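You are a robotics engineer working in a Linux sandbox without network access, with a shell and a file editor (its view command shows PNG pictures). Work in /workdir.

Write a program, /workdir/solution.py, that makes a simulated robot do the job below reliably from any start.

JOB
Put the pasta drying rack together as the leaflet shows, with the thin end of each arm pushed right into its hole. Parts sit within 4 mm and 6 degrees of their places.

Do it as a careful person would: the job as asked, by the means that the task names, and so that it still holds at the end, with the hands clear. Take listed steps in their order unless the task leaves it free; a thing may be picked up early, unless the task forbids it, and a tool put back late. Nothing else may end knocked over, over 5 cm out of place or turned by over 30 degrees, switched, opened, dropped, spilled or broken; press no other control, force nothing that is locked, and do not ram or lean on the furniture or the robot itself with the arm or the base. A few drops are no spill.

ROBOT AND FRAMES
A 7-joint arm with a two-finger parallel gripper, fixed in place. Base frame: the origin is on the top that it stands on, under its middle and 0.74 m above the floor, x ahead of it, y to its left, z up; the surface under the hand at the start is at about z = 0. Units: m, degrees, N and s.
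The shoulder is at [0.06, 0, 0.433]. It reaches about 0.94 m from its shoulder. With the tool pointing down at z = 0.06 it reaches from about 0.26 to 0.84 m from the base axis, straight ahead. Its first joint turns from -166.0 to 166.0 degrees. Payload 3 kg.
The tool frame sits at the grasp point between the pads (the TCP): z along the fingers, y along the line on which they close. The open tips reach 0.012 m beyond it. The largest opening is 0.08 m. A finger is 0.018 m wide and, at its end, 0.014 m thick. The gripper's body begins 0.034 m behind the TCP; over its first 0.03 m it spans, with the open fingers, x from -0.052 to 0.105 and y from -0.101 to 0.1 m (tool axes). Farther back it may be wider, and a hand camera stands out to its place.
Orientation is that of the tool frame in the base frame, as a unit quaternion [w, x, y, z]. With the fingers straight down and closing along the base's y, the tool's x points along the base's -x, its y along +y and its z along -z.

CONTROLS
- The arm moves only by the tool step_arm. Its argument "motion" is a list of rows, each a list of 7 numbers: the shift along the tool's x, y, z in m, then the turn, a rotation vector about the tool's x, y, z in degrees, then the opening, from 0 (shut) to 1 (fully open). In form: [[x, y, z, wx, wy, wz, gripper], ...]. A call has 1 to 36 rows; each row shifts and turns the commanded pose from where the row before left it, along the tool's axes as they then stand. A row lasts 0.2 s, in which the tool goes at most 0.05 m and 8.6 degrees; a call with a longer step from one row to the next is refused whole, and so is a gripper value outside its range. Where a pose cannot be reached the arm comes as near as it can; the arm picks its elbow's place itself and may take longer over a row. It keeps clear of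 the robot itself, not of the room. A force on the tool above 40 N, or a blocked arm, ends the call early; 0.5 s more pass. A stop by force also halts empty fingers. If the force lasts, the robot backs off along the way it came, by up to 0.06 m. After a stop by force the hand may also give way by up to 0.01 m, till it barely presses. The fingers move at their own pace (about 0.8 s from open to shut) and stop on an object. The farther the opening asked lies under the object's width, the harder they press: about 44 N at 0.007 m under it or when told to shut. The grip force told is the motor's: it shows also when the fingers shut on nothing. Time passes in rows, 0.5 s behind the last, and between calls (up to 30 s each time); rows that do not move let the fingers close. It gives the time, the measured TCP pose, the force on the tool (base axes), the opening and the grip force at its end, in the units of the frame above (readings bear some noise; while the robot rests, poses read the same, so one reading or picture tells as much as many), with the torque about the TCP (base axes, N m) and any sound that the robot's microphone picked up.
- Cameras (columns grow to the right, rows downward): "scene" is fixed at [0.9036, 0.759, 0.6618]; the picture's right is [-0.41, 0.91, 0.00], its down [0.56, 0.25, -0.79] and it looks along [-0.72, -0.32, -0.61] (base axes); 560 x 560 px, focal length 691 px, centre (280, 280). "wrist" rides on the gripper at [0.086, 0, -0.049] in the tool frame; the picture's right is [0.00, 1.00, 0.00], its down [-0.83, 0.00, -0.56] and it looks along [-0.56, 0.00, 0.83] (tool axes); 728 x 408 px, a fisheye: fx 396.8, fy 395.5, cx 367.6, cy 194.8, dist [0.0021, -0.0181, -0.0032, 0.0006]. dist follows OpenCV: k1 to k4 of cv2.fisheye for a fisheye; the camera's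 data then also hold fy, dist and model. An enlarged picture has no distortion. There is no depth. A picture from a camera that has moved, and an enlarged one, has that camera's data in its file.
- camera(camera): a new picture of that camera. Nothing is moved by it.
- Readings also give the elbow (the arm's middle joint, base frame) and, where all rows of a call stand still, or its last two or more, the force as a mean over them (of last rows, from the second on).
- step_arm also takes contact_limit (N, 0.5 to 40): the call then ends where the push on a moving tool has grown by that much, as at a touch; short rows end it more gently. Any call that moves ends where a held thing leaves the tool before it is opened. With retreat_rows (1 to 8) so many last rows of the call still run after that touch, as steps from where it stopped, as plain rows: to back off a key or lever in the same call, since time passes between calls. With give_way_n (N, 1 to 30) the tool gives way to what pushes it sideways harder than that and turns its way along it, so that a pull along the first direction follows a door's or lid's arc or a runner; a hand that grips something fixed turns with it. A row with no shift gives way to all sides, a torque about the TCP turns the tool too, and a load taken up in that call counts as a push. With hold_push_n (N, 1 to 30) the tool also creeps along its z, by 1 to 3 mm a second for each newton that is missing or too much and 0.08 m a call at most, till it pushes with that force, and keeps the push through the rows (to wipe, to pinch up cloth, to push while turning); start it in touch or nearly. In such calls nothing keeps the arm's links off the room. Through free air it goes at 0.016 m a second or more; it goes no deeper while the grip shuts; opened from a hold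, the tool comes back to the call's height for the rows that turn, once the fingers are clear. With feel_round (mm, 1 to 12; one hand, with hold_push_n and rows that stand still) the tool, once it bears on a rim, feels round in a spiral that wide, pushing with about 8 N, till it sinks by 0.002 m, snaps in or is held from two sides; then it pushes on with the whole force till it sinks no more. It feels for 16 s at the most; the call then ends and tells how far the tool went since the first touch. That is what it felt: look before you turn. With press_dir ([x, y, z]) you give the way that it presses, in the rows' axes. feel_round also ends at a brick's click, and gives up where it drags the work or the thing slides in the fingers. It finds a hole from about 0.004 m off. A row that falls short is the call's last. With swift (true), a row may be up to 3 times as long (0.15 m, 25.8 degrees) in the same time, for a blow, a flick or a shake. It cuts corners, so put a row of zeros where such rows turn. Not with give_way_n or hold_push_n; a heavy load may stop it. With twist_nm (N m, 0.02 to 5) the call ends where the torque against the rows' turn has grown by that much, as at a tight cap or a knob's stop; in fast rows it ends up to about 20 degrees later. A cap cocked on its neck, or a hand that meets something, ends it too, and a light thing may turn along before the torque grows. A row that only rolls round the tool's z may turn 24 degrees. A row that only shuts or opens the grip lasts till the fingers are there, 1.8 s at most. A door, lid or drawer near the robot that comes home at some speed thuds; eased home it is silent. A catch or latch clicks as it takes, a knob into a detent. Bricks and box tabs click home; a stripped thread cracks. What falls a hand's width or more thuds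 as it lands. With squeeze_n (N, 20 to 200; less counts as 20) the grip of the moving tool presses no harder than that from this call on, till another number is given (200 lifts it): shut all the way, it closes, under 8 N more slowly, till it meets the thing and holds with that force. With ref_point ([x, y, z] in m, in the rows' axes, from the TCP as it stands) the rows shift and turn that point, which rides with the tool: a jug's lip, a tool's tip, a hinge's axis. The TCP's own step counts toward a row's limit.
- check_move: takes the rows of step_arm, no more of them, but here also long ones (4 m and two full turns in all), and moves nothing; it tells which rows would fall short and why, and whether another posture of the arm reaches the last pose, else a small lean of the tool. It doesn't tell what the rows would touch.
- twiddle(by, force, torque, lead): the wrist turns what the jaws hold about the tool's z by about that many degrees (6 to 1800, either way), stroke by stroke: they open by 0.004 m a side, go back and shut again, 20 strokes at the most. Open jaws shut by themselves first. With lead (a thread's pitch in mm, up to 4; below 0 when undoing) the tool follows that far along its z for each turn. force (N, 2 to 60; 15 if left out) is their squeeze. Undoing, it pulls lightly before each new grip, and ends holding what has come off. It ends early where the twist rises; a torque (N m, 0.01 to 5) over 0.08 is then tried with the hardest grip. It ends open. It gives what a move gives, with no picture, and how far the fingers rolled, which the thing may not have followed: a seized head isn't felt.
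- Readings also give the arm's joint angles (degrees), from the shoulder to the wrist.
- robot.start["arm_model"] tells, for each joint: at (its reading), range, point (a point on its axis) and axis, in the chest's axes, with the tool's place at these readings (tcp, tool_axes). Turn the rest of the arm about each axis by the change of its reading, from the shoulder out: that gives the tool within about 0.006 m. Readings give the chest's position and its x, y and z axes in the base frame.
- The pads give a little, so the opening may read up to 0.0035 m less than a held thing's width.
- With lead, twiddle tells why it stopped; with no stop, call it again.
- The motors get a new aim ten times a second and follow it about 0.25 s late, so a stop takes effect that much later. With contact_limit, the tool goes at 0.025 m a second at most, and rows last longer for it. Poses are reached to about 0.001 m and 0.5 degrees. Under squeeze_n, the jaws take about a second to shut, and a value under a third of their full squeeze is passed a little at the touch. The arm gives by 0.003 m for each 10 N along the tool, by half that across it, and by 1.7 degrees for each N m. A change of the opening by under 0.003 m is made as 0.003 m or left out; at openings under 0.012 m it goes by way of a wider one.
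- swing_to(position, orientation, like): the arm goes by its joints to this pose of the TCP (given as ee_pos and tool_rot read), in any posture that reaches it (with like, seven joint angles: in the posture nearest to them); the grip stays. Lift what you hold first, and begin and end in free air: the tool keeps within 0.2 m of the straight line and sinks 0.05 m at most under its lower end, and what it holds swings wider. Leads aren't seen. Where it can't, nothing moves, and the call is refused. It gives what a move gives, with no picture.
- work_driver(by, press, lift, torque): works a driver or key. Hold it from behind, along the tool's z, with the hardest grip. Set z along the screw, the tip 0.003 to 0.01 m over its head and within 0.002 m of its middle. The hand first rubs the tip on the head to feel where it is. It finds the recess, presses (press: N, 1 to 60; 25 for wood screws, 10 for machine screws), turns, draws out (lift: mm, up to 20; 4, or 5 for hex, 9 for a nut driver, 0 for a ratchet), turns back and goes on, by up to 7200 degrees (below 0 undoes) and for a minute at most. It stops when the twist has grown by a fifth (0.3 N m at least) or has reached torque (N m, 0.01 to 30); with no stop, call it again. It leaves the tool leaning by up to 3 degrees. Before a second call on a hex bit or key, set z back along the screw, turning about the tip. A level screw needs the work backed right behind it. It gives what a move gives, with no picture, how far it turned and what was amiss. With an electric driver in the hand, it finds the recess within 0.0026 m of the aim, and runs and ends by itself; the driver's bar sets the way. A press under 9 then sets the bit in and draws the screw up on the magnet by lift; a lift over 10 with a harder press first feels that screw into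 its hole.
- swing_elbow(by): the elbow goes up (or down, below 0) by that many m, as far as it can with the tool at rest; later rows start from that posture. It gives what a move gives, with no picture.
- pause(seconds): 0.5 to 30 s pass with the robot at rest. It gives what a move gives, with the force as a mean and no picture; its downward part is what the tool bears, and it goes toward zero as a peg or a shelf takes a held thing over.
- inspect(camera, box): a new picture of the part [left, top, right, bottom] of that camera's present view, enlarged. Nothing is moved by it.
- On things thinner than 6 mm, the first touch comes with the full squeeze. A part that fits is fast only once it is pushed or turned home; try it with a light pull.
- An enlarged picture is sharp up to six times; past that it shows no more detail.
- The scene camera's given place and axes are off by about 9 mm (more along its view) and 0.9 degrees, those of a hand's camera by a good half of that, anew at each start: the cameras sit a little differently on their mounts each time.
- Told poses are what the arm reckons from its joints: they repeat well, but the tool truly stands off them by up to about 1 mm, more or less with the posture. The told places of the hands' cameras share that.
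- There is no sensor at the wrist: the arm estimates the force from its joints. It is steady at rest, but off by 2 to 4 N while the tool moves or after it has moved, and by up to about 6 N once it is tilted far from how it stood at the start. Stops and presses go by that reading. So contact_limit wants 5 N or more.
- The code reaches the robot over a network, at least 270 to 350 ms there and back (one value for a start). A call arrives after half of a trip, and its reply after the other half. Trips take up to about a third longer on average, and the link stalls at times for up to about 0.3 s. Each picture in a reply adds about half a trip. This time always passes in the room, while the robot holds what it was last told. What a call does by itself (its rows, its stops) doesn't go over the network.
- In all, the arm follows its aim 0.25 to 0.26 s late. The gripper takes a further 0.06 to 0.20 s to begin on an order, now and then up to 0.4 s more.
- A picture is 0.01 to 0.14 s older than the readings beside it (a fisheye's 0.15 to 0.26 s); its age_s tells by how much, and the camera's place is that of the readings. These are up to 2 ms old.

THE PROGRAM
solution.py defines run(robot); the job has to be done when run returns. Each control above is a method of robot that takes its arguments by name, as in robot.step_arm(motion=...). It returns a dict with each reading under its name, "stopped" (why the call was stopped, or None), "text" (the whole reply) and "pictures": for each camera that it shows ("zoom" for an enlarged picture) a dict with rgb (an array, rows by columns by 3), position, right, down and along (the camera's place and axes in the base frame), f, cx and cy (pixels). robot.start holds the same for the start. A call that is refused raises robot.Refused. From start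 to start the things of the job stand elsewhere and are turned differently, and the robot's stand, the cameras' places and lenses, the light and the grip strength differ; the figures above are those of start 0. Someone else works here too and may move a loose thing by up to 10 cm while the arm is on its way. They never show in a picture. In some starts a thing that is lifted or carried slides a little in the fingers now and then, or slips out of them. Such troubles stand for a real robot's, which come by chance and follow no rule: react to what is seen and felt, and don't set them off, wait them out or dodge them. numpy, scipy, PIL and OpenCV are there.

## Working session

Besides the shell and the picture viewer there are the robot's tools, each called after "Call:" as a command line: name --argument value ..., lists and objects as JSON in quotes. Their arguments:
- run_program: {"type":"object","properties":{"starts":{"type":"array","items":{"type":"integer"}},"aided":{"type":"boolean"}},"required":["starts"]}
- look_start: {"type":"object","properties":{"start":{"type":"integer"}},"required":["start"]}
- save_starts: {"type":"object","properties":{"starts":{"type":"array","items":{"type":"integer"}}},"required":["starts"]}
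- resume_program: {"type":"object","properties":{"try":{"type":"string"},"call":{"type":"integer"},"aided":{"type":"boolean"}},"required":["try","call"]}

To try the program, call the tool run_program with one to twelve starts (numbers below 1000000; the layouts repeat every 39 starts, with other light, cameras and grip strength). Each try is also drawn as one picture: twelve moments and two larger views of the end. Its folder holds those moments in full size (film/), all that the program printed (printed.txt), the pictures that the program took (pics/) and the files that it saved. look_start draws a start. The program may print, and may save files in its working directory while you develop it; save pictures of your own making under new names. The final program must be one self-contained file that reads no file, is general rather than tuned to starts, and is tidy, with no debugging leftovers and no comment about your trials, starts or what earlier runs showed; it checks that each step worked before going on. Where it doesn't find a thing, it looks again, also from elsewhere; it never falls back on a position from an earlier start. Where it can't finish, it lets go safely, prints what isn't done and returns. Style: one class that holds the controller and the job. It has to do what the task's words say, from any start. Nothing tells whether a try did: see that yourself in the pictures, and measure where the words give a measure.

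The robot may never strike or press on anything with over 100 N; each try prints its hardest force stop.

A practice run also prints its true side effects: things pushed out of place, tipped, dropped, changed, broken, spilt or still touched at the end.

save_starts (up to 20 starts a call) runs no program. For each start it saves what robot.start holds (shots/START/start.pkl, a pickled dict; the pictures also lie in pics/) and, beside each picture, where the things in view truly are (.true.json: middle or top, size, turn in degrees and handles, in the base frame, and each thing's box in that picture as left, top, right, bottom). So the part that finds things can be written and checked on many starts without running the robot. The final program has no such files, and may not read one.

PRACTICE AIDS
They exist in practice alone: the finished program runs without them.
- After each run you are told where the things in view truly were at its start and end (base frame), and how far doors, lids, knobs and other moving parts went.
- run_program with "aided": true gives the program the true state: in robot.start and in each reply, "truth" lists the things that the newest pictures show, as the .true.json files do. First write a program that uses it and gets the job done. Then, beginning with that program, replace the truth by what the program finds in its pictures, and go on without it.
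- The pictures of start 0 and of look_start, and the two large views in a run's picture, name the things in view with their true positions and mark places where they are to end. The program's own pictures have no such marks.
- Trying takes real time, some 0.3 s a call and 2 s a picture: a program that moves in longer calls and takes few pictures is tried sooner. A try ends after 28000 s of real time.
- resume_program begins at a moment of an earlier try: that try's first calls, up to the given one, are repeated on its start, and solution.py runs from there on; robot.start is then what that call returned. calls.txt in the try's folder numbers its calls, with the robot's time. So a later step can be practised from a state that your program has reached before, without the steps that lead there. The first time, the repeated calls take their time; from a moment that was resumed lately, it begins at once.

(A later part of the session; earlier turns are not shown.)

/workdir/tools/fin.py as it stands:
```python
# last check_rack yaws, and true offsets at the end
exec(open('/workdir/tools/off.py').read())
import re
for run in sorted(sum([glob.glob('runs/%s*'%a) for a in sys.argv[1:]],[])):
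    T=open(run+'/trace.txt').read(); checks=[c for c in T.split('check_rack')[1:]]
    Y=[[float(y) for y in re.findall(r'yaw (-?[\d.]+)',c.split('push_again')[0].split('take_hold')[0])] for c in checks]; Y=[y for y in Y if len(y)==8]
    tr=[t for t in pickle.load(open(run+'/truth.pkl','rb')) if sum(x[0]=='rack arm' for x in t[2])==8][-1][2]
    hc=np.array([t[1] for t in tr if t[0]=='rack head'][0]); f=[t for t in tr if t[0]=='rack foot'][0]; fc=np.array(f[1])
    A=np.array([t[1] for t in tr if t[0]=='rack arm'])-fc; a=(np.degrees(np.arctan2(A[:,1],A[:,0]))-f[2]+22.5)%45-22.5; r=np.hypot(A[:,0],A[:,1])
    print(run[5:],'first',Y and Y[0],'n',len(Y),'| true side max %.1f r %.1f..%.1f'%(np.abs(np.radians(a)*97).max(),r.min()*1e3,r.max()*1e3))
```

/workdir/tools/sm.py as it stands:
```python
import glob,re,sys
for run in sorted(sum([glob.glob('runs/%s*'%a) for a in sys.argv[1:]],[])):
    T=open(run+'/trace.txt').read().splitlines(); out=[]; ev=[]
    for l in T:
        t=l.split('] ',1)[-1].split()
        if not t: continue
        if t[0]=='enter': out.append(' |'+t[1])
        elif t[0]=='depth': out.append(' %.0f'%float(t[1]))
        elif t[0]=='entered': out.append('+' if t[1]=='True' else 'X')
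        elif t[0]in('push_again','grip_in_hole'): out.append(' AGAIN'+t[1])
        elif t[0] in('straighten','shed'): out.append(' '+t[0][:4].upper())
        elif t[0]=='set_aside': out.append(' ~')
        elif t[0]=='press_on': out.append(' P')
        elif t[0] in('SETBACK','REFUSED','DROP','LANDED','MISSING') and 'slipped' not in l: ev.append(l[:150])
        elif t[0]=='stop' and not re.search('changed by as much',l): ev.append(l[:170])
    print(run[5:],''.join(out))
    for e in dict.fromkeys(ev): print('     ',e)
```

```bash
cd /workdir && mkdir -p bak/src_047 && cp src/*.py bak/src_047/ && python3 tools/sm.py 047; python3 tools/fin.py 047
```

```text
047_start121  P P P |0 8+ 16 |6 6+ 17 |2 7+ 16 |4 6+ 16 AGAIN2 19 |5 8+ 17 |3 8+ 17 |1 7+ 18 |7 7+ 16
047_start122  P P ~ ~ ~ |6 7+ 16 |2 8+ 16 ~ |0 7+ 16 |4 8+ 18 |3 7+ 15 17 |5 8+ 18 |1 7+ 17 |7 7+ 17
      [95 236s p15]    stop stopped in row 1: the force on the tool passed its limit at 40 N (the  z 13.5 F [0.3, -0.3, 0.8] w 0.0186 
047_start123  P P ~ |2 7+ 17 |6 7+ 18 |4 7+ 17 |0 8+ 16 |1 7+ 16 |3 8+ 16 |7 7+ 16 |5 7+ 16 18
      [67 156s p12]    stop stopped in row 5: the held thing left the tool; the commanded pose is  z 92.2 F [-0.4, -0.7, -0.2] w 0.0 
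      [95 243s p18]    stop stopped in row 4: the held thing left the tool; the commanded pose is  z 23.7 F [0.6, -0.1, 1.4] w 0.0 
047_start124  P P P |2 6+ 14 16 |6 7+ 16 |4 6+ 16 |0 7+ 16 |5 7+ 18 |7 6+ 16 |1 7+ 19 |3 7+ 16 AGAIN0 18
047_start125  P P P ~ |2 7+ 16 ~ |0 7+ 16 |6 6+ 16 |4 2 10+ 18 AGAIN6 18 AGAIN0 18 |3 8+ 17 |5 8+ 16 |7 8+ 17 |1 7+ 16
047_start126  P P ~ |2 7+ 16 |6 7+ 16 |0 7+ 16 |4 7+ 16 |7 8+ 16 |1 7+ 16 |5 8+ 19 |3 7+ 16 AGAIN5 18
047_start127  P P P ~ |0 7+ 16 |4 7+ 17 |2 8+ 17 |6 8+ 16 |1 8+ 17 |5 8+ 16 |7 7+ 16 |3 7+ 17
      [17 38s p5] SETBACK The post isn't where it was.
      [242 607s p50] SETBACK The arm isn't where it was.
047_start128  P P ~ ~ |2 7+ 16 |6 7+ 16 |4 7+ 16 |0 7+ 22 |3 8+ 16 |5 8+ 17 |1 7+ 16 |7 7+ 16
      [73 181s p12]    stop the held thing left the tool; the commanded pose is now the measured o z 73.1 F [0.6, 0.0, 2.4] w 0.0 
047_start129  P P P ~ |2 8+ 16 |4 7+ 16 |6 6+ 16 |0 7+ 17 AGAIN4 19 AGAIN6 17 |3 8+ 16 |5 7+ 18 |1 7+ 16 |7 7+ 16
047_start130  P P P ~ ~ |6 7+ 16 |2 7+ 16 ~ |0 8+ 16 |4 7+ 17 AGAIN6 19 |1 7+ 15 16 |5 7+ 17 |3 6+ 14 17 ~ SHED |7 6+ 16 17
      [237 606s p44]    stop the held thing left the tool; the commanded pose is now the measured o z 376.5 F [3.2, -0.1, -0.4] w 0.0 ['heard: thud']
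      [432 1092s p91] SETBACK The arm has swung down in the fingers.
047_start131  ~ P P P |2 7+ 16 |4 7+ 17 |6 7+ 17 |0 7+ 16 |3 7+ 18 |5 7+ 17 ~ |1 7+ 16 ~ |7 8+ 17
      [29 66s p7] SETBACK The foot isn't where it was.
      [277 816s p58] SETBACK No loose arm can be taken.
      [347 1023s p73] SETBACK No loose arm can be taken.
047_start132  P P ~ ~ ~ |4 6+ 19 |6 7+ 18 |2 7+ 16 |0 6+ 16 AGAIN6 18 |1 6+ 16 |5 8+ 18 |7 7+ 16 |3 7+ 17
      [306 768s p62] SETBACK The head isn't where it was.
047_start121 first [-0.5, -0.6, 0.6, 0.0, 0.4, -0.5, 0.5, 0.4] n 1 | true side max 1.6 r 97.1..98.8
047_start122 first [0.2, 0.6, 0.3, 0.5, -0.2, -0.9, 0.0, -0.5] n 1 | true side max 1.9 r 97.3..98.4
047_start123 first [-0.2, -0.6, -0.0, 0.2, -1.5, -0.1, 0.4, 0.2] n 1 | true side max 2.1 r 97.0..98.3
047_start124 first [-2.6, -0.5, 0.5, -0.4, 0.6, 1.9, -1.3, -0.5] n 2 | true side max 2.8 r 97.1..98.3
047_start125 first [-0.3, -0.4, -0.4, 1.7, 0.4, 0.3, 0.3, -0.2] n 1 | true side max 3.3 r 97.1..98.4
047_start126 first [0.2, -0.7, -0.6, 0.7, -0.1, 2.0, 0.9, -0.3] n 2 | true side max 2.1 r 96.9..98.3
047_start127 first [1.0, 0.4, 0.6, 0.2, 0.5, -0.1, -0.8, -0.1] n 1 | true side max 1.8 r 97.6..98.5
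047_start128 first [-0.1, 0.3, 0.5, -0.4, -0.6, -0.8, -0.9, -0.4] n 1 | true side max 1.2 r 97.2..98.6
047_start129 first [0.5, -0.0, 0.1, 1.6, -0.3, -0.9, -0.5, -0.6] n 1 | true side max 2.2 r 97.1..98.5
047_start130 first [0.3, 0.1, 0.1, -0.6, -0.2, -0.5, -0.2, -0.6] n 1 | true side max 1.7 r 97.0..98.3
047_start131 first [0.4, -0.0, 0.7, 0.0, -1.0, -0.7, -1.0, 0.1] n 1 | true side max 1.9 r 97.2..98.1
047_start132 first [-0.7, 1.0, 0.5, -0.3, 0.4, 0.1, 0.5, -1.1] n 2 | true side max 1.6 r 97.0..99.1
```

```bash
cd /workdir && wc -l src/*.py && cat src/a_head.py src/b_motion.py
```

```text
  275 src/a_head.py
  296 src/b_motion.py
  167 src/c_vision.py
  167 src/d_find.py
  191 src/e_stock.py
  250 src/f_hands.py
  371 src/g_job.py
 1717 total
"""Puts the pasta drying rack together in the leaflet's order.

The post goes into the foot, the head onto the post, then come the four arms
that run square to the foot's sides and last the four diagonal ones.

Poses are 4 x 4 matrices in the base frame unless they are named otherwise.
Lengths are in m, joint angles in radians and all other angles in degrees.
"""
import contextlib
import functools
import itertools

import cv2
import numpy as np
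from scipy.sparse.csgraph import dijkstra
from scipy.spatial.distance import cdist
from scipy.spatial.transform import Rotation

X, Y, Z = np.eye(3)


def unit(v):
    return v / (np.linalg.norm(v, axis=-1, keepdims=True) + 1e-12)


def pose(rotation=np.eye(3), place=(0, 0, 0)):
    result = np.eye(4)
    result[:3, :3], result[:3, 3] = rotation, place
    return result


def shift(*place):
    return pose(place=np.hstack(place))


def turn(axis, degrees):
    return pose(cv2.Rodrigues(np.radians(degrees) * np.asarray(axis, float))[0])


def nudge(six):
    """The pose for a shift and a rotation vector in radians."""
    return pose(cv2.Rodrigues(np.asarray(six[3:], float))[0], six[:3])


def axes(place, x, z):
    """The pose at a place with that z axis, and its x axis as near to x as can be."""
    z = unit(z)
    y = unit(np.cross(z, x))
    return pose(np.column_stack([np.cross(y, z), y, z]), place)


def apply(frame, points):
    return np.asarray(points) @ frame[:3, :3].T + frame[:3, 3]


def heading(v):
    return np.degrees(np.arctan2(v[1], v[0]))


def gap(a, b):
    """Distance and angle between two poses."""
    angle = Rotation.from_matrix(a[:3, :3].T @ b[:3, :3]).magnitude()
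    return np.linalg.norm(a[:3, 3] - b[:3, 3]), np.degrees(angle)


def between(a, b, step, degrees):
    """Evenly spaced poses on the straight way from a to b, without a."""
    distance, angle = gap(a, b)
    count = int(max(1, np.ceil(distance / step - 1e-6), np.ceil(angle / degrees - 1e-6)))
    spin = Rotation.from_matrix(a[:3, :3].T @ b[:3, :3]).as_rotvec()
    return [pose(a[:3, :3] @ cv2.Rodrigues(spin * t)[0], a[:3, 3] + t * (b[:3, 3] - a[:3, 3]))
            for t in np.arange(1, count + 1) / count]


def ramp(value, none, full):
    return np.clip((value - none) / (full - none), 0, 1)


def prism(sides, *levels):
    """Corners of a convex body round z, from (distance of its faces, height) pairs."""
    a = 2 * np.pi * (np.arange(sides) + 0.5) / sides
    ring = np.column_stack([np.cos(a), np.sin(a), 0 * a]) / np.cos(np.pi / sides)
    return np.vstack([radius * ring + height * Z for radius, height in levels])


def block(half, radius, middle=(0, 0, 0)):
    """Corners of a box with rounded edges."""
    signs = np.array(list(itertools.product((-1, 1), repeat=3)))
    ways = unit(np.array([w for w in itertools.product(range(3), repeat=3) if max(w) == 2], float))
    return (signs[:, None] * (np.array(half) - radius + radius * ways)).reshape(-1, 3) + middle


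def rim(x, y, width, weights):
    """Four strips round a rectangle, for a pattern."""
    return [(strip, weights) for strip in ((-x, x, y, y + width), (-x, x, -y - width, -y),
                                           (x, x + width, -y, y), (-x - width, -x, -y, y))]


def balls(radius, first, last=None, count=1):
    """A row of spheres, as x, y, z, radius."""
    return [(*p, radius) for p in np.linspace(first, first if last is None else last, count)]


# The kit. The foot's and the head's frames lie in their undersides, the post's in
# its middle and an arm's in its thin tip; z runs along the post, and toward that tip.
KIT = {'foot': 1, 'post': 1, 'head': 1, 'arm': 8}
BOARD_HALF, BOARD_TOP = (0.33, 0.15), 0.012
TABLE_Y = -0.45, 0.26  # where across the board a part may come to lie
RAIL_TOP, RAILS_Y = 0.024, (-0.09, 0.0)
FOOT_HALF, FOOT_HEIGHT = 0.088, 0.034
POST_HALF, POST_REACH, TENON_HALF, TENON = 0.013, 0.114, 0.008, 0.024
HEAD_HALF, HEAD_HEIGHT, HOLE_HEIGHT, HOLE_SLOPE = 0.029, 0.047, 0.0368, 2.0
ARM_RADIUS, ARM_LENGTH, PIN_RADIUS, PIN = 0.005, 0.1695, 0.004, 0.0172

# Each part as convex pieces, for finding its outline in a picture.
SHAPES = {
    'board': [block((*BOARD_HALF, BOARD_TOP / 2), 0.002, Z * BOARD_TOP / 2)],
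    'foot': [block((FOOT_HALF, FOOT_HALF, FOOT_HEIGHT / 2), 0.003, Z * FOOT_HEIGHT / 2)],
    'post': [block((POST_HALF, POST_HALF, POST_REACH - TENON), 0.002),
             prism(4, (TENON_HALF - 0.0015, -POST_REACH), (TENON_HALF, 0.0015 - POST_REACH),
                   (TENON_HALF, POST_REACH - 0.0015), (TENON_HALF - 0.0015, POST_REACH))],
    'head': [prism(8, (HEAD_HALF - 0.0015, 0), (HEAD_HALF, 0.0015),
                   (HEAD_HALF, HEAD_HEIGHT - 0.0015), (HEAD_HALF - 0.0015, HEAD_HEIGHT))],
    'arm': [prism(24, (ARM_RADIUS - 0.001, -ARM_LENGTH), (ARM_RADIUS, 0.001 - ARM_LENGTH),
                  (ARM_RADIUS, -PIN)),
            prism(24, (PIN_RADIUS, -PIN), (PIN_RADIUS, -0.0012), (PIN_RADIUS - 0.0012, 0))],
}

# Flat faces within that outline whose rims show from near by.
FACES = {'head': [prism(8, (HEAD_HALF - 0.0015, HEAD_HEIGHT))]}

# Each part as boxes (frame, half sizes, padding) where it is in the way, and as spheres when held.
BOXES = {
    'foot': [(shift(Z * FOOT_HEIGHT / 2), (FOOT_HALF, FOOT_HALF, FOOT_HEIGHT / 2), 0)],
    'post': [(np.eye(4), (POST_HALF, POST_HALF, POST_REACH), 0)],
    'head': [(shift(Z * HEAD_HEIGHT / 2) @ turn(Z, 45 * k), (HEAD_HALF, 0.012, HEAD_HEIGHT / 2), 0)
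             for k in range(4)],
    'arm': [(shift(-Z * ARM_LENGTH / 2), (0, 0, ARM_LENGTH / 2 - 0.003), ARM_RADIUS)],
}
LOADS = {
    'post': balls(0.018, -0.1 * Z, 0.1 * Z, 11),
    'head': balls(0.034, 0.021 * Z, 0.026 * Z, 2),
    'arm': balls(0.006, -0.165 * Z, -0.005 * Z, 21),
    'hanging arm': [ball for angle in range(-100, 11, 10)
                    for ball in balls(0.014, 0 * Z, 0.154 * turn(Y, angle)[:3, 2], 7)],
}
# What stands behind the board, in its frame. The cloth's box holds till the cloth has been seen;
# from then on it counts as a heap, given as (distance in from its outline, height).
LEAFLET_BOX = shift(-0.27, 0.168, 0) @ turn(X, 56) @ shift(0, 0.16, -0.1), (0.3, 0.16, 0.1), 0
WALL_BOX = shift(0, 0.9, 0), (3, 0.5, 3), 0
CLOTH_BOXES = [(shift(0.15, 0.3, 0), (0.16, 0.1, 0.03), 0.02), (shift(0.15, 0.3, 0), (0.11, 0.04, 0.08), 0.035)]
HEAP = (0.02, 0.02), (0, 0.025), (0.015, 0.05), (0.04, 0.085)

# What each thing looks like from above: rectangles (x from, x to, y from, y to), each with
# what speaks for and against it there, as weights of table, board, pale and dark wood.
PALE, DARK = np.eye(4)[2:]
PATTERNS = {
    'board': [((-0.33, 0.33, -0.15, 0.15), (-1, 1, 0, 0)), ((-0.29, 0.29, -0.13, 0.04), (PALE + DARK) / 2)]
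    + rim(0.335, 0.155, 0.035, (0.1, -0.1, 0, 0)),
    'foot': [((-0.085, 0.085, -0.085, 0.085), DARK)] + rim(0.092, 0.092, 0.012, -DARK / 4),
    'post': [((-0.11, 0.11, -0.011, 0.011), PALE)] + rim(0.118, 0.018, 0.012, -PALE / 3),
    'head': [((-0.022, 0.022, -0.022, 0.022), DARK)] + rim(0.035, 0.035, 0.01, -DARK / 4),
    'arm': [((-0.082, 0.082, -0.003, 0.003), PALE)] + rim(0.087, 0.007, 0.005, -PALE / 4),
}
# The height at which each pattern is sought, the size of the cells and the angles to try.
SEARCHES = {'board': (0.012, 0.008, range(0, 360, 3)), 'foot': (0.046, 0.004, range(0, 90, 2)),
            'post': (0.03, 0.003, range(0, 180, 3)), 'head': (0.045, 0.003, range(0, 90, 30)),
            'arm': (0.025, 0.002, range(0, 180, 2))}
# How far a part that was seen lying may be off, along and about its own axes.
SPREADS = {'board': (0.01, 0.01, 0.0002, 0.02, 0.02, 2), 'foot': (0.01, 0.01, 0.0002, 0.02, 0.02, 3),
           'head': (0.006, 0.006, 0.0003, 0.1, 0.1, 6), 'post': (0.00005, 0.005, 0.005, 3, 0.02, 0.02),
           'arm': (0.00005, 0.005, 0.005, 3, 0.02, 0), 'aslant': (0.004, 0.005, 0.005, 3, 2, 0),
           'in hole': (0.001, 0.001, 0.001, 2, 2, 0)}

# The robot as spheres: the links by the joint that carries them, measured from the
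# shoulder with the arm straight up, and the hand in the tool frame.
UPRIGHT = np.radians([0, 0, 0, 0, 0, 180, 0])
LINKS = {
    2: balls(0.065, (0, 0, 0.12), (0, 0, 0.22), 3) + balls(0.06, (0.08, 0.055, 0.316)),
    3: balls(0.06, (0.08, -0.055, 0.316), (0.08, 0, 0.316), 2)
    + balls(0.06, (0.05, -0.03, 0.37), (0, 0, 0.43), 2),
    4: balls(0.058, (0, 0, 0.47), (0, 0.03, 0.53), 3) + balls(0.036, (0, 0.075, 0.56), (0, 0.092, 0.65), 4)
    + balls(0.053, (0, 0.08, 0.7), (0, 0.03, 0.7), 3),
    5: balls(0.053, (0, -0.005, 0.7), (0.088, 0, 0.7), 4) + balls(0.048, (0.088, 0, 0.738), (0.088, 0, 0.67), 3),
}
HAND = (balls(0.046, (0, 0, -0.155), (0, 0, -0.135), 2)
        + balls(0.028, (-0.018, -0.066, -0.133), (0.018, -0.066, -0.133), 2)
        + balls(0.014, (0, 0.06, -0.125), (0, 0.1, -0.12), 3)
        + balls(0.027, (0, -0.078, -0.092), (0, 0.078, -0.092), 6)
        + balls(0.025, (0, -0.08, -0.068), (0, 0.08, -0.068), 7)
        + balls(0.013, (-0.007, -0.089, -0.049), (-0.007, 0.089, -0.049), 12)
        + balls(0.013, (0.007, -0.089, -0.049), (0.007, 0.089, -0.049), 12)
        + balls(0.021, (-0.04, 0, -0.061), (-0.04, 0, -0.076), 2)
        + balls(0.013, (0.04, 0, -0.092), (0.075, 0, -0.078), 3) + balls(0.022, (0.097, 0, -0.067)))
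FINGER = ([(x, y, z, 0.0045) for x in (-0.005, 0.005) for y in (0.004, 0.01) for z in (0.0075, 0, -0.007)]
          + [(x, y, 0.011, 0.001) for x in (-0.008, 0.008) for y in (0.001, 0.013)]
          + balls(0.0105, (0, 0.012, -0.017), (0, 0.016, -0.029), 2))
FINGER_BOXES = [(0.007, 0.002, (0.0095, 0.007, 0.01)), (0.014, -0.022, (0.0105, 0.013, 0.016))]
# The first six joints of postures with the hand down and ahead, from which others are sought.
STANCES = [(0, 20, 0, 115, 0, 50), (30, 30, -30, 115, 20, 40), (-30, 30, 30, 115, -20, 40),
           (60, 40, -55, 115, 50, 30), (-60, 40, 55, 115, -50, 30),
           (45, 25, -10, 160, 60, 0), (-45, 25, 10, 160, -60, 0)]
FULL_OPENING = 0.08
SIGHT = 30  # from the tool's z to the middle of the view that the fingers leave free
MOUNT_SPREAD = (0.006, 0.006, 0.009, 0.6, 0.6, 0.6)

# For each part the opening with which it is approached and its width between the pads.
OPENINGS = {'post': 0.044, 'head': FULL_OPENING, 'arm': 0.022, 'hanging arm': 0.022}
WIDTHS = {'post': 2 * POST_HALF, 'head': 2 * HEAD_HALF, 'arm': 2 * ARM_RADIUS, 'hanging arm': 2 * PIN_RADIUS}
LENGTHS = {'post': 2 * POST_REACH, 'head': 2 * HEAD_HALF, 'arm': ARM_LENGTH}
ROLLS = (0, 10, -10, 25, -25, 45, -45)  # of the hand about an arm that it puts in
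ENTRY_SLOPE = 4.0  # a little steeper than the hole, which tips up as the post gives
SAG = 500  # degrees that a free arm hangs for each m that it stands out
SEATED = 0.0015  # the widest gap between the head and the shoulder of an arm that is right in
STRAIGHT = {4: 1.1, 8: 1.7}  # how far an arm may point aside in its play, once so many are in
HEAD_SEEN = 0.8  # how well the head's outline has to lie on edges
# A place and the eight round it, from which a fit is tried.
GRID = np.array([(x, y, 0) for x, y in itertools.product((0, 1, -1), repeat=2)])
# Where a tenon is tried, one after another, round the place where its socket seems to be.
POKES = 0.0025 * np.array([(0, 0), (1, 0), (-1, 0), (0, 1), (0, -1), (2, 0), (-2, 0),
                           (1, 1), (-1, -1), (1, -1), (-1, 1)])
WARMTH_WEIGHT = 800  # how much a change of hue counts as an edge on the pale table
RELAY_COST = 20  # of laying an arm elsewhere before it can go in
# Where the camera looks, one after another, for the parts: x and y on the board, the
# distance, and the way that the hand faces with the leeway in that.
OUTLOOKS = [(0, -0.01, 0.46, 90, 0), (-0.17, -0.04, 0.33, 0, 0), (0.17, -0.04, 0.33, 0, 0),
            (0, -0.2, 0.4, 90, 180), (-0.3, -0.2, 0.35, 90, 180), (0.3, -0.2, 0.35, 90, 180),
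            (0.35, 0.05, 0.35, 90, 180), (-0.35, 0.05, 0.35, 90, 180), (0, 0.08, 0.4, 90, 180)]


def middle_of(kind, place):
    return apply(place, BOXES[kind][0][0][:3, 3])


def shallow(pitch):
    """How far short of an arm's axis the tool stays so that the fingertips just clear what it lies on."""
    return 0.012 + (0.009 * np.sin(np.radians(abs(pitch))) - 0.0043) / np.cos(np.radians(pitch))


def swivel(degrees):
    """How an arm moves, in its own frame, as it turns aside in its hole."""
    return shift(-Z * PIN / 2) @ turn(X, degrees) @ shift(Z * PIN / 2)


class RackBuilder:
    """Drives the robot through the job."""

    def __init__(self, robot):
        self.robot = robot
        self.setbacks = RuntimeError, robot.Refused
        self.random = np.random.default_rng(0)
        # The robot
        self.held = None  # kind, and pose in the tool frame
        self.read(robot.start)
        self.aim = self.tool.copy()  # the pose last commanded
        self.opening = FULL_OPENING
        self.model_arm(robot.start)
        self.lens = robot.start['pictures']['wrist']
        self.wrist = np.linalg.inv(self.tool) @ self.camera_pose(self.lens)
        self.mount = np.eye(4)  # how the wrist camera truly sits against its given place
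        # The table
        self.stale = True  # whether all has to be looked at anew
        self.board = self.bare = self.off_cloth = None
        self.parts = {}  # the poses of the foot, the post and the head
        self.loose_arms = []
        # The rack
        self.fixed = set()  # which of the post and the head are on
        self.filled = set()  # the holes that hold an arm
        self.seating = {}  # for each of them, how far its arm stands out and points aside
        self.reviewed = 0  # how many arms were in when the rack was last found right
        self.next_hole = None
        # What has been tried
        self.source = self.way_out = None  # where the held part lay, and the tool's pose above that
        self.not_seen, self.failed_grips = [], []
        self.misfits = self.shoves = self.straightened = 0

    # ---- The arm's kinematics ----

    def model_arm(self, start):
        model, chest = start['arm_model'], np.array(start['chest position'])
        self.reference, self.limits = np.radians(model['at']), np.radians(model['range'])
        self.pivots, self.hinges = np.array(model['point']) + chest, unit(np.array(model['axis']))
        self.twists = np.zeros((7, 4, 4))
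        for twist, pivot, hinge in zip(self.twists, self.pivots, self.hinges):
            twist[:3, :3], twist[:3, 3] = np.cross(np.eye(3), hinge), np.cross(pivot, hinge)
        self.flange = axes(np.array(model['tcp']) + chest, *np.array(model['tool_axes'])[[0, 2]])
        upright = self.links(UPRIGHT[None])[0]
        self.link_balls = {
            joint: np.c_[apply(np.linalg.inv(upright[joint]), np.array(row)[:, :3] + self.pivots[1]),
                         np.array(row)[:, 3]]
            for joint, row in LINKS.items()}

    def links(self, postures):
        """How each link is moved from the reference posture."""
< truncated lines 303-315 >
...s, tools[:, None, :3, 3] - pivots), hinges], 2)
        return tools, columns.transpose(0, 2, 1)

    def solve(self, targets, postures, rounds, spare):
        """Moves postures to the targets by the least joint motion, as the robot does."""
        low, high = self.limits[:, 0] + spare, self.limits[:, 1] - spare
        for _ in range(rounds):
            tools, jacobian = self.forward(postures)
            spin = Rotation.from_matrix(targets[:, :3, :3] @ tools[:, :3, :3].transpose(0, 2, 1))
            error = np.c_[targets[:, :3, 3] - tools[:, :3, 3], spin.as_rotvec()]
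            normal = jacobian @ jacobian.transpose(0, 2, 1) + 1e-4 * np.eye(6)
            step = (jacobian.transpose(0, 2, 1) @ np.linalg.solve(normal, error[..., None]))[..., 0]
            step /= np.maximum(1, np.abs(step).max(1, keepdims=True) / 0.4)
            postures = np.clip(postures + step, low, high)
        return postures, np.linalg.norm(error * [1, 1, 1, 0.1, 0.1, 0.1], axis=1) < 5e-4

    # ---- What is in the way ----

    @staticmethod
    def boxes(things, margin=0):
        """The boxes, as (frame, half sizes, padding), of things given as (kind, pose)."""
        return [(place @ frame, half, padding + margin)
                for kind, place in things for frame, half, padding in BOXES[kind]]

    def things(self):
        """The parts whose places are known, as (kind, pose)."""
        arms = self.loose_arms + [self.seat(hole) for hole in self.filled]
        return list(self.parts.items()) + [('arm', arm) for arm in arms]

    def home(self, kind):
        """Where the post or the head belongs."""
        height = POST_REACH - TENON if kind == 'post' else 2 * (POST_REACH - TENON)
        return self.parts['foot'] @ shift(Z * (FOOT_HEIGHT + height))

    def seat(self, hole, slope=HOLE_SLOPE, out=0):
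        """Where the arm of that hole belongs. The even holes lie square to the foot's sides."""
        mouth = self.parts['head'] @ turn(Z, 45 * hole) @ shift(HEAD_HALF, 0, HOLE_HEIGHT)
        return mouth @ turn(Y, -90 - slope) @ shift((PIN - out) * Z)

    def rails(self):
        """The boxes of the notched strips on which the arms are laid out."""
        return [(self.board @ shift(side * 0.2125, y, 0.0195), (0.086, 0.006, 0.0075), 0)
                for side in (-1, 1) for y in RAILS_Y]

    def obstacles(self):
        boxes = [(shift(0, 0, -0.5), (3, 3, 0.5), -0.001),
                 (shift(-0.03, 0.04, 0.05), (0.185, 0.2, 0.05), 0),
                 (shift(-0.165, 0.15, 0.7), (0, 0, 0.7), 0.06)]
        if self.board is not None:
            near = [(np.eye(4), (*BOARD_HALF, BOARD_TOP), -0.001), LEAFLET_BOX, WALL_BOX]
            near += CLOTH_BOXES if self.off_cloth is None else []
            boxes += [(self.board @ frame, half, padding) for frame, half, padding in near] + self.rails()
        return boxes + self.boxes(self.things())

    def clearance(self, postures, opening=None, loaded=True, boxes=None):
        """The least room round the robot and its load; the upper links count as a little thicker."""
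        finger = np.array(FINGER) + [0, (self.opening if opening is None else opening) / 2, 0, 0]
        hand = np.vstack([np.array(HAND) + [0, 0, 0, 0.003], finger, finger * [1, -1, 1, 1]])
        if self.held and loaded:
            load = np.array(LOADS[self.held[0]])
            hand = np.vstack([hand, np.c_[apply(self.held[1], load[:, :3]), load[:, 3]]])
        rows = {joint: row + [0, 0, 0, 0.01] for joint, row in self.link_balls.items()}
        rows[6] = np.c_[apply(self.flange, hand[:, :3]), hand[:, 3]]
        moves = self.links(postures)
        centres = np.concatenate([moves[:, joint, :3, :3] @ row[:, :3].T + moves[:, joint, :3, 3:]
                                  for joint, row in rows.items()], 2).astype(np.float32)
        radii = np.concatenate([row[:, 3] for row in rows.values()]).astype(np.float32)
        if boxes is not None:
            return self.room(centres, radii, boxes)
        far_end = len(rows[2]) + len(rows[3])
        trunk = centres[:, :, far_end:] - self.pivots[1][:, None]
        trunk[:, 2] = np.maximum(trunk[:, 2] - 0.1, 0)
        return np.min([(np.linalg.norm(trunk, axis=1) - 0.13 - radii[far_end:]).min(1),
                       self.room(centres, radii, self.obstacles()), self.room_over_cloth(centres, radii)], axis=0)

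    def room_over_cloth(self, centres, radii):
        """Like room. The heap's first level is firm; to brush the soft rest counts as a very tight way."""
        if self.off_cloth is None:
            return np.full(len(centres), np.inf)
        x, y, z = apply(np.linalg.inv(self.board).astype(np.float32), centres.transpose(0, 2, 1)).transpose(2, 0, 1)
        off = self.off_cloth[tuple(np.clip(np.array([y, x]) / 0.01 + 50.5, 0, 100).astype(int))]
        firm, *soft = ((np.hypot(np.maximum(off + inset, 0), np.maximum(z - height, 0)) - radii).min(1)
                       for inset, height in HEAP)
        return np.minimum(firm, np.maximum(np.min(soft, axis=0), 0.0016))

    @staticmethod
    def room(centres, radii, boxes):
        """For each of several sets of spheres (centres as columns), the least distance to the boxes."""
        room = np.full(len(centres), np.inf)
        for frame, half, padding in boxes:
            back = np.linalg.inv(frame).astype(np.float32)
            out = np.abs(back[:3, :3] @ centres + back[:3, 3:]) - np.float32(half)[:, None]
            distance = np.sqrt((np.maximum(out, 0) ** 2).sum(1)) + np.minimum(out.max(1), 0)
            room = np.minimum(room, (distance - radii).min(1) - padding)
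        return room

    # ---- Planning ----

    def seeds(self, tool):
        """Postures to start from, with the elbow and the wrist to either side."""
        bearing = heading(tool[:3, 3] - 0.2 * tool[:3, 2])
        roll = (bearing + 180 - heading(np.cross(tool[:3, 1], -Z)) + 225) % 360 - 225
        guesses = [(bearing + first, *middle, last) for first, *middle in STANCES
                   for last in (roll, roll + 360 * (1 if roll < -45 else -1)) if -290 < last < 200]
        return np.clip(np.radians(guesses), *self.limits.T)

    @staticmethod
    def unfolded(postures):
        """Whether the wrist stays out of the postures in which it is bent farthest."""
        return (postures[:, 5] < 2.3) & ((postures[:, 5] > -0.15) | (postures[:, 6] > 0.3))

    def choose(self, strokes, costs, opening=None, least=0.001, loaded=1, more_seeds=()):
        """Ranks ways to run one of several strokes (equally long lists of tool poses).

        Returns (stroke's number, posture at its first pose, cost), best first. The load
        is minded on the first `loaded` poses only.
        """
        if not len(strokes):
            return []
        strokes = np.array(strokes)
        seeds = [[*self.seeds(stroke[0]), *more_seeds] for stroke in strokes]
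        which = np.repeat(np.arange(len(strokes)), [len(s) for s in seeds])
        postures, good = self.solve(strokes[which, 0], np.vstack(seeds), 25, 0.12)
        which, first = which[good], postures[good]
        postures, room, ease = first, np.full(len(first), np.inf), np.full(len(first), np.inf)
        for k in range(strokes.shape[1]):
            if not len(which):
                return []
            postures, good = self.solve(strokes[which, k], postures, 6, 0.07)
            here = self.clearance(postures, opening, k < loaded)
            room = np.minimum(room, here)
            stiffness = np.linalg.svd(self.forward(postures)[1], compute_uv=False)[:, -1]
            spare = np.minimum(postures - self.limits[:, 0], self.limits[:, 1] - postures).min(1)
            ease = np.minimum(ease, np.minimum(stiffness / 0.12, spare / 0.35))
            good &= (here > (max(least, 0.008) if k == 0 else least)) & (ease > 0.2) & self.unfolded(postures)
            which, first, postures, room, ease = (a[good] for a in (which, first, postures, room, ease))
        cost = (np.asarray(costs)[which] + 2 * (1 - np.minimum(room / 0.012, 1)) ** 2
                + 3 * (1 - np.minimum(ease, 1)) ** 2 + 0.08 * np.linalg.norm(first - self.joints, axis=1)
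                + 0.15 * first[:, 2] ** 2 + 0.05 * first[:, 4] ** 2)
        return [(which[k], first[k], cost[k]) for k in np.argsort(cost)]

    def detours(self, start, goal, count):
        """Random postures, mostly with the tool above the straight joint motion between two others."""
        share, size, scatter = self.random.uniform([-0.5, 0, 0], [1.5, 1, 1], (count, 3)).T[..., None]
        postures = start + np.clip(share, 0, 1) * (goal - start)
        targets = self.forward(postures)[0]
        targets[:, :3, 3] += size ** 0.7 * self.random.uniform([-0.15, -0.15, 0.1], [0.15, 0.15, 0.4], (count, 3))
        postures = self.solve(targets, postures, 6, 0.1)[0] + scatter ** 2 * self.random.normal(0, 0.3, (count, 7))
        return np.clip(postures, self.limits[:, 0] + 0.1, self.limits[:, 1] - 0.1)

    def route(self, goal):
        """Postures through which straight joint motions lead to the goal, or None."""
        ends = np.array([self.joints, goal])
        end_room = self.clearance(ends)
        end_places = self.forward(ends)[0][:, :3, 3]
        widening = np.maximum(0.08, -10 * end_room)

        def is_free(a, b, wanted):
            postures = np.linspace(a, b, 2 + int(np.abs(a - b) @ [36, 36, 30, 24, 12, 12, 8]))
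            away = np.linalg.norm(self.forward(postures)[0][:, None, :3, 3] - end_places, axis=2)
            needed = np.minimum(wanted, (np.minimum(end_room, wanted) - 0.003 + widening * away).min(1))
            return (self.clearance(postures[::6]) > needed[::6]).all() and (self.clearance(postures) > needed).all()

        for wanted, count in ((0.03, 100), (0.03, 200), (0.015, 300), (0.006, 400)):
            if is_free(*ends, wanted):
                return [goal]
            nodes = self.detours(*ends, count)
            nodes = np.vstack([ends, nodes[(self.clearance(nodes) > wanted) & self.unfolded(nodes)]])
            lengths = np.linalg.norm((nodes[:, None] - nodes) * [1, 1, 0.8, 0.8, 0.4, 0.4, 0.3], axis=2) + 0.25
            lengths = lengths ** 1.3
            checked = set()
            while len(checked) < 2 * count:
                before = dijkstra(lengths, indices=1, return_predecessors=True)[1]
                if before[0] < 0:
                    break
                path = [0]
                while path[-1] != 1:
                    path.append(before[path[-1]])
                for a, b in zip(path, path[1:]):
                    if (a, b) not in checked:
                        checked.add((a, b))
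                        if not is_free(nodes[a], nodes[b], wanted):
                            lengths[a, b] = lengths[b, a] = np.inf
                            suspects = [node for node in (a, b) if node > 1]
                            lengths[suspects] *= 1.3
                            lengths[:, suspects] *= 1.3
                            break
                else:
                    return list(nodes[path[1:]])
        return None

    # ---- Moving ----

    def read(self, reply):
        w, x, y, z = reply['tool_rot']
        self.tool = pose(Rotation.from_quat([x, y, z, w]).as_matrix(), reply['ee_pos'])
        self.joints = np.radians(reply['joint angles'])
        self.width = reply['grip_width']
        if self.held and self.width < WIDTHS[self.held[0]] - 0.006:
            kind, self.held, self.aim = self.held[0], None, self.tool.copy()
            raise RuntimeError(f'The {kind} slipped out of the fingers.')
        return reply

    def run_rows(self, poses, **options):
        """Commands the tool through the poses. Returns whether it got to the last one."""
        rows, before = [], self.aim
        for target in poses:
            step = np.linalg.inv(before) @ target
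            spin = Rotation.from_matrix(step[:3, :3]).as_rotvec(degrees=True)
            rows.append([*step[:3, 3].tolist(), *spin.tolist(), self.opening / FULL_OPENING])
            before = target
        for k in range(0, len(rows), 36):
            reply = self.read(self.robot.step_arm(motion=rows[k:k + 36], **options))
            if reply['stopped']:
                break
        distance, angle = gap(self.tool, before)
        arrived = not reply['stopped'] and distance < 0.008 and angle < 3
        self.aim = before if arrived else self.tool.copy()
        return arrived

    def glide(self, target, step=0.02, **options):
        return self.run_rows(between(self.aim, target, step, 4) + [target], **options)

    def touch(self, target):
        """Goes to a pose, slowly for the last bit, and stops where it meets something."""
        way = between(self.aim, target, 0.001, 1)
        return self.run_rows(way[3:-7:4] + way[-7:] + [target], contact_limit=8)

    def set_opening(self, opening, **options):
        self.opening = opening
        self.run_rows([self.aim] * 2, **options)

    def swing(self, posture):
        """Goes to a posture by the joints, in pieces that keep the tool near a straight line and aren't refused."""
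        places = self.forward(np.linspace(self.joints, posture, 9))[0][:, :3, 3]
        bow = np.linalg.norm(places - np.linspace(places[0], places[-1], 9), axis=1).max()
        dip = places[[0, -1], 2].min() - places[:, 2].min()
        span = np.abs(posture - self.joints).max()
        if bow < 0.08 and dip < 0.025 and span < 2.4:
            target = self.forward(posture[None])[0][0]
            x, y, z, w = Rotation.from_matrix(target[:3, :3]).as_quat().tolist()
            with contextlib.suppress(self.robot.Refused):
                reply = self.read(self.robot.swing_to(position=target[:3, 3].tolist(), orientation=[w, x, y, z],
                                                      like=np.degrees(posture).tolist()))
                arrived = not reply['stopped'] and gap(self.tool, target)[0] < 0.008
                self.aim = target if arrived else self.tool.copy()
                if reply['stopped']:
                    raise RuntimeError('The arm was stopped on its way.')
                return arrived
        return span > 0.2 and self.swing((self.joints + posture) / 2) and self.swing(posture)

    def go(self, strokes, costs, travel=None, **options):
        """Takes the tool to the start of the best stroke and lets it settle there.

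        The fingers are set to `travel` first, if that is given. Returns the stroke's number, or None.
        """
        ranked = self.choose(strokes, costs, more_seeds=[self.joints], **options)
        if ranked and travel not in (None, self.opening):
            self.set_opening(travel)
        for number, posture, _ in ranked[:2] + ranked[2::max(1, len(ranked) // 4)]:
            path = self.route(posture)
            if path is not None and all(self.swing(step) for step in path):
                self.read(self.robot.pause(seconds=0.5))
                return number
        return None
```

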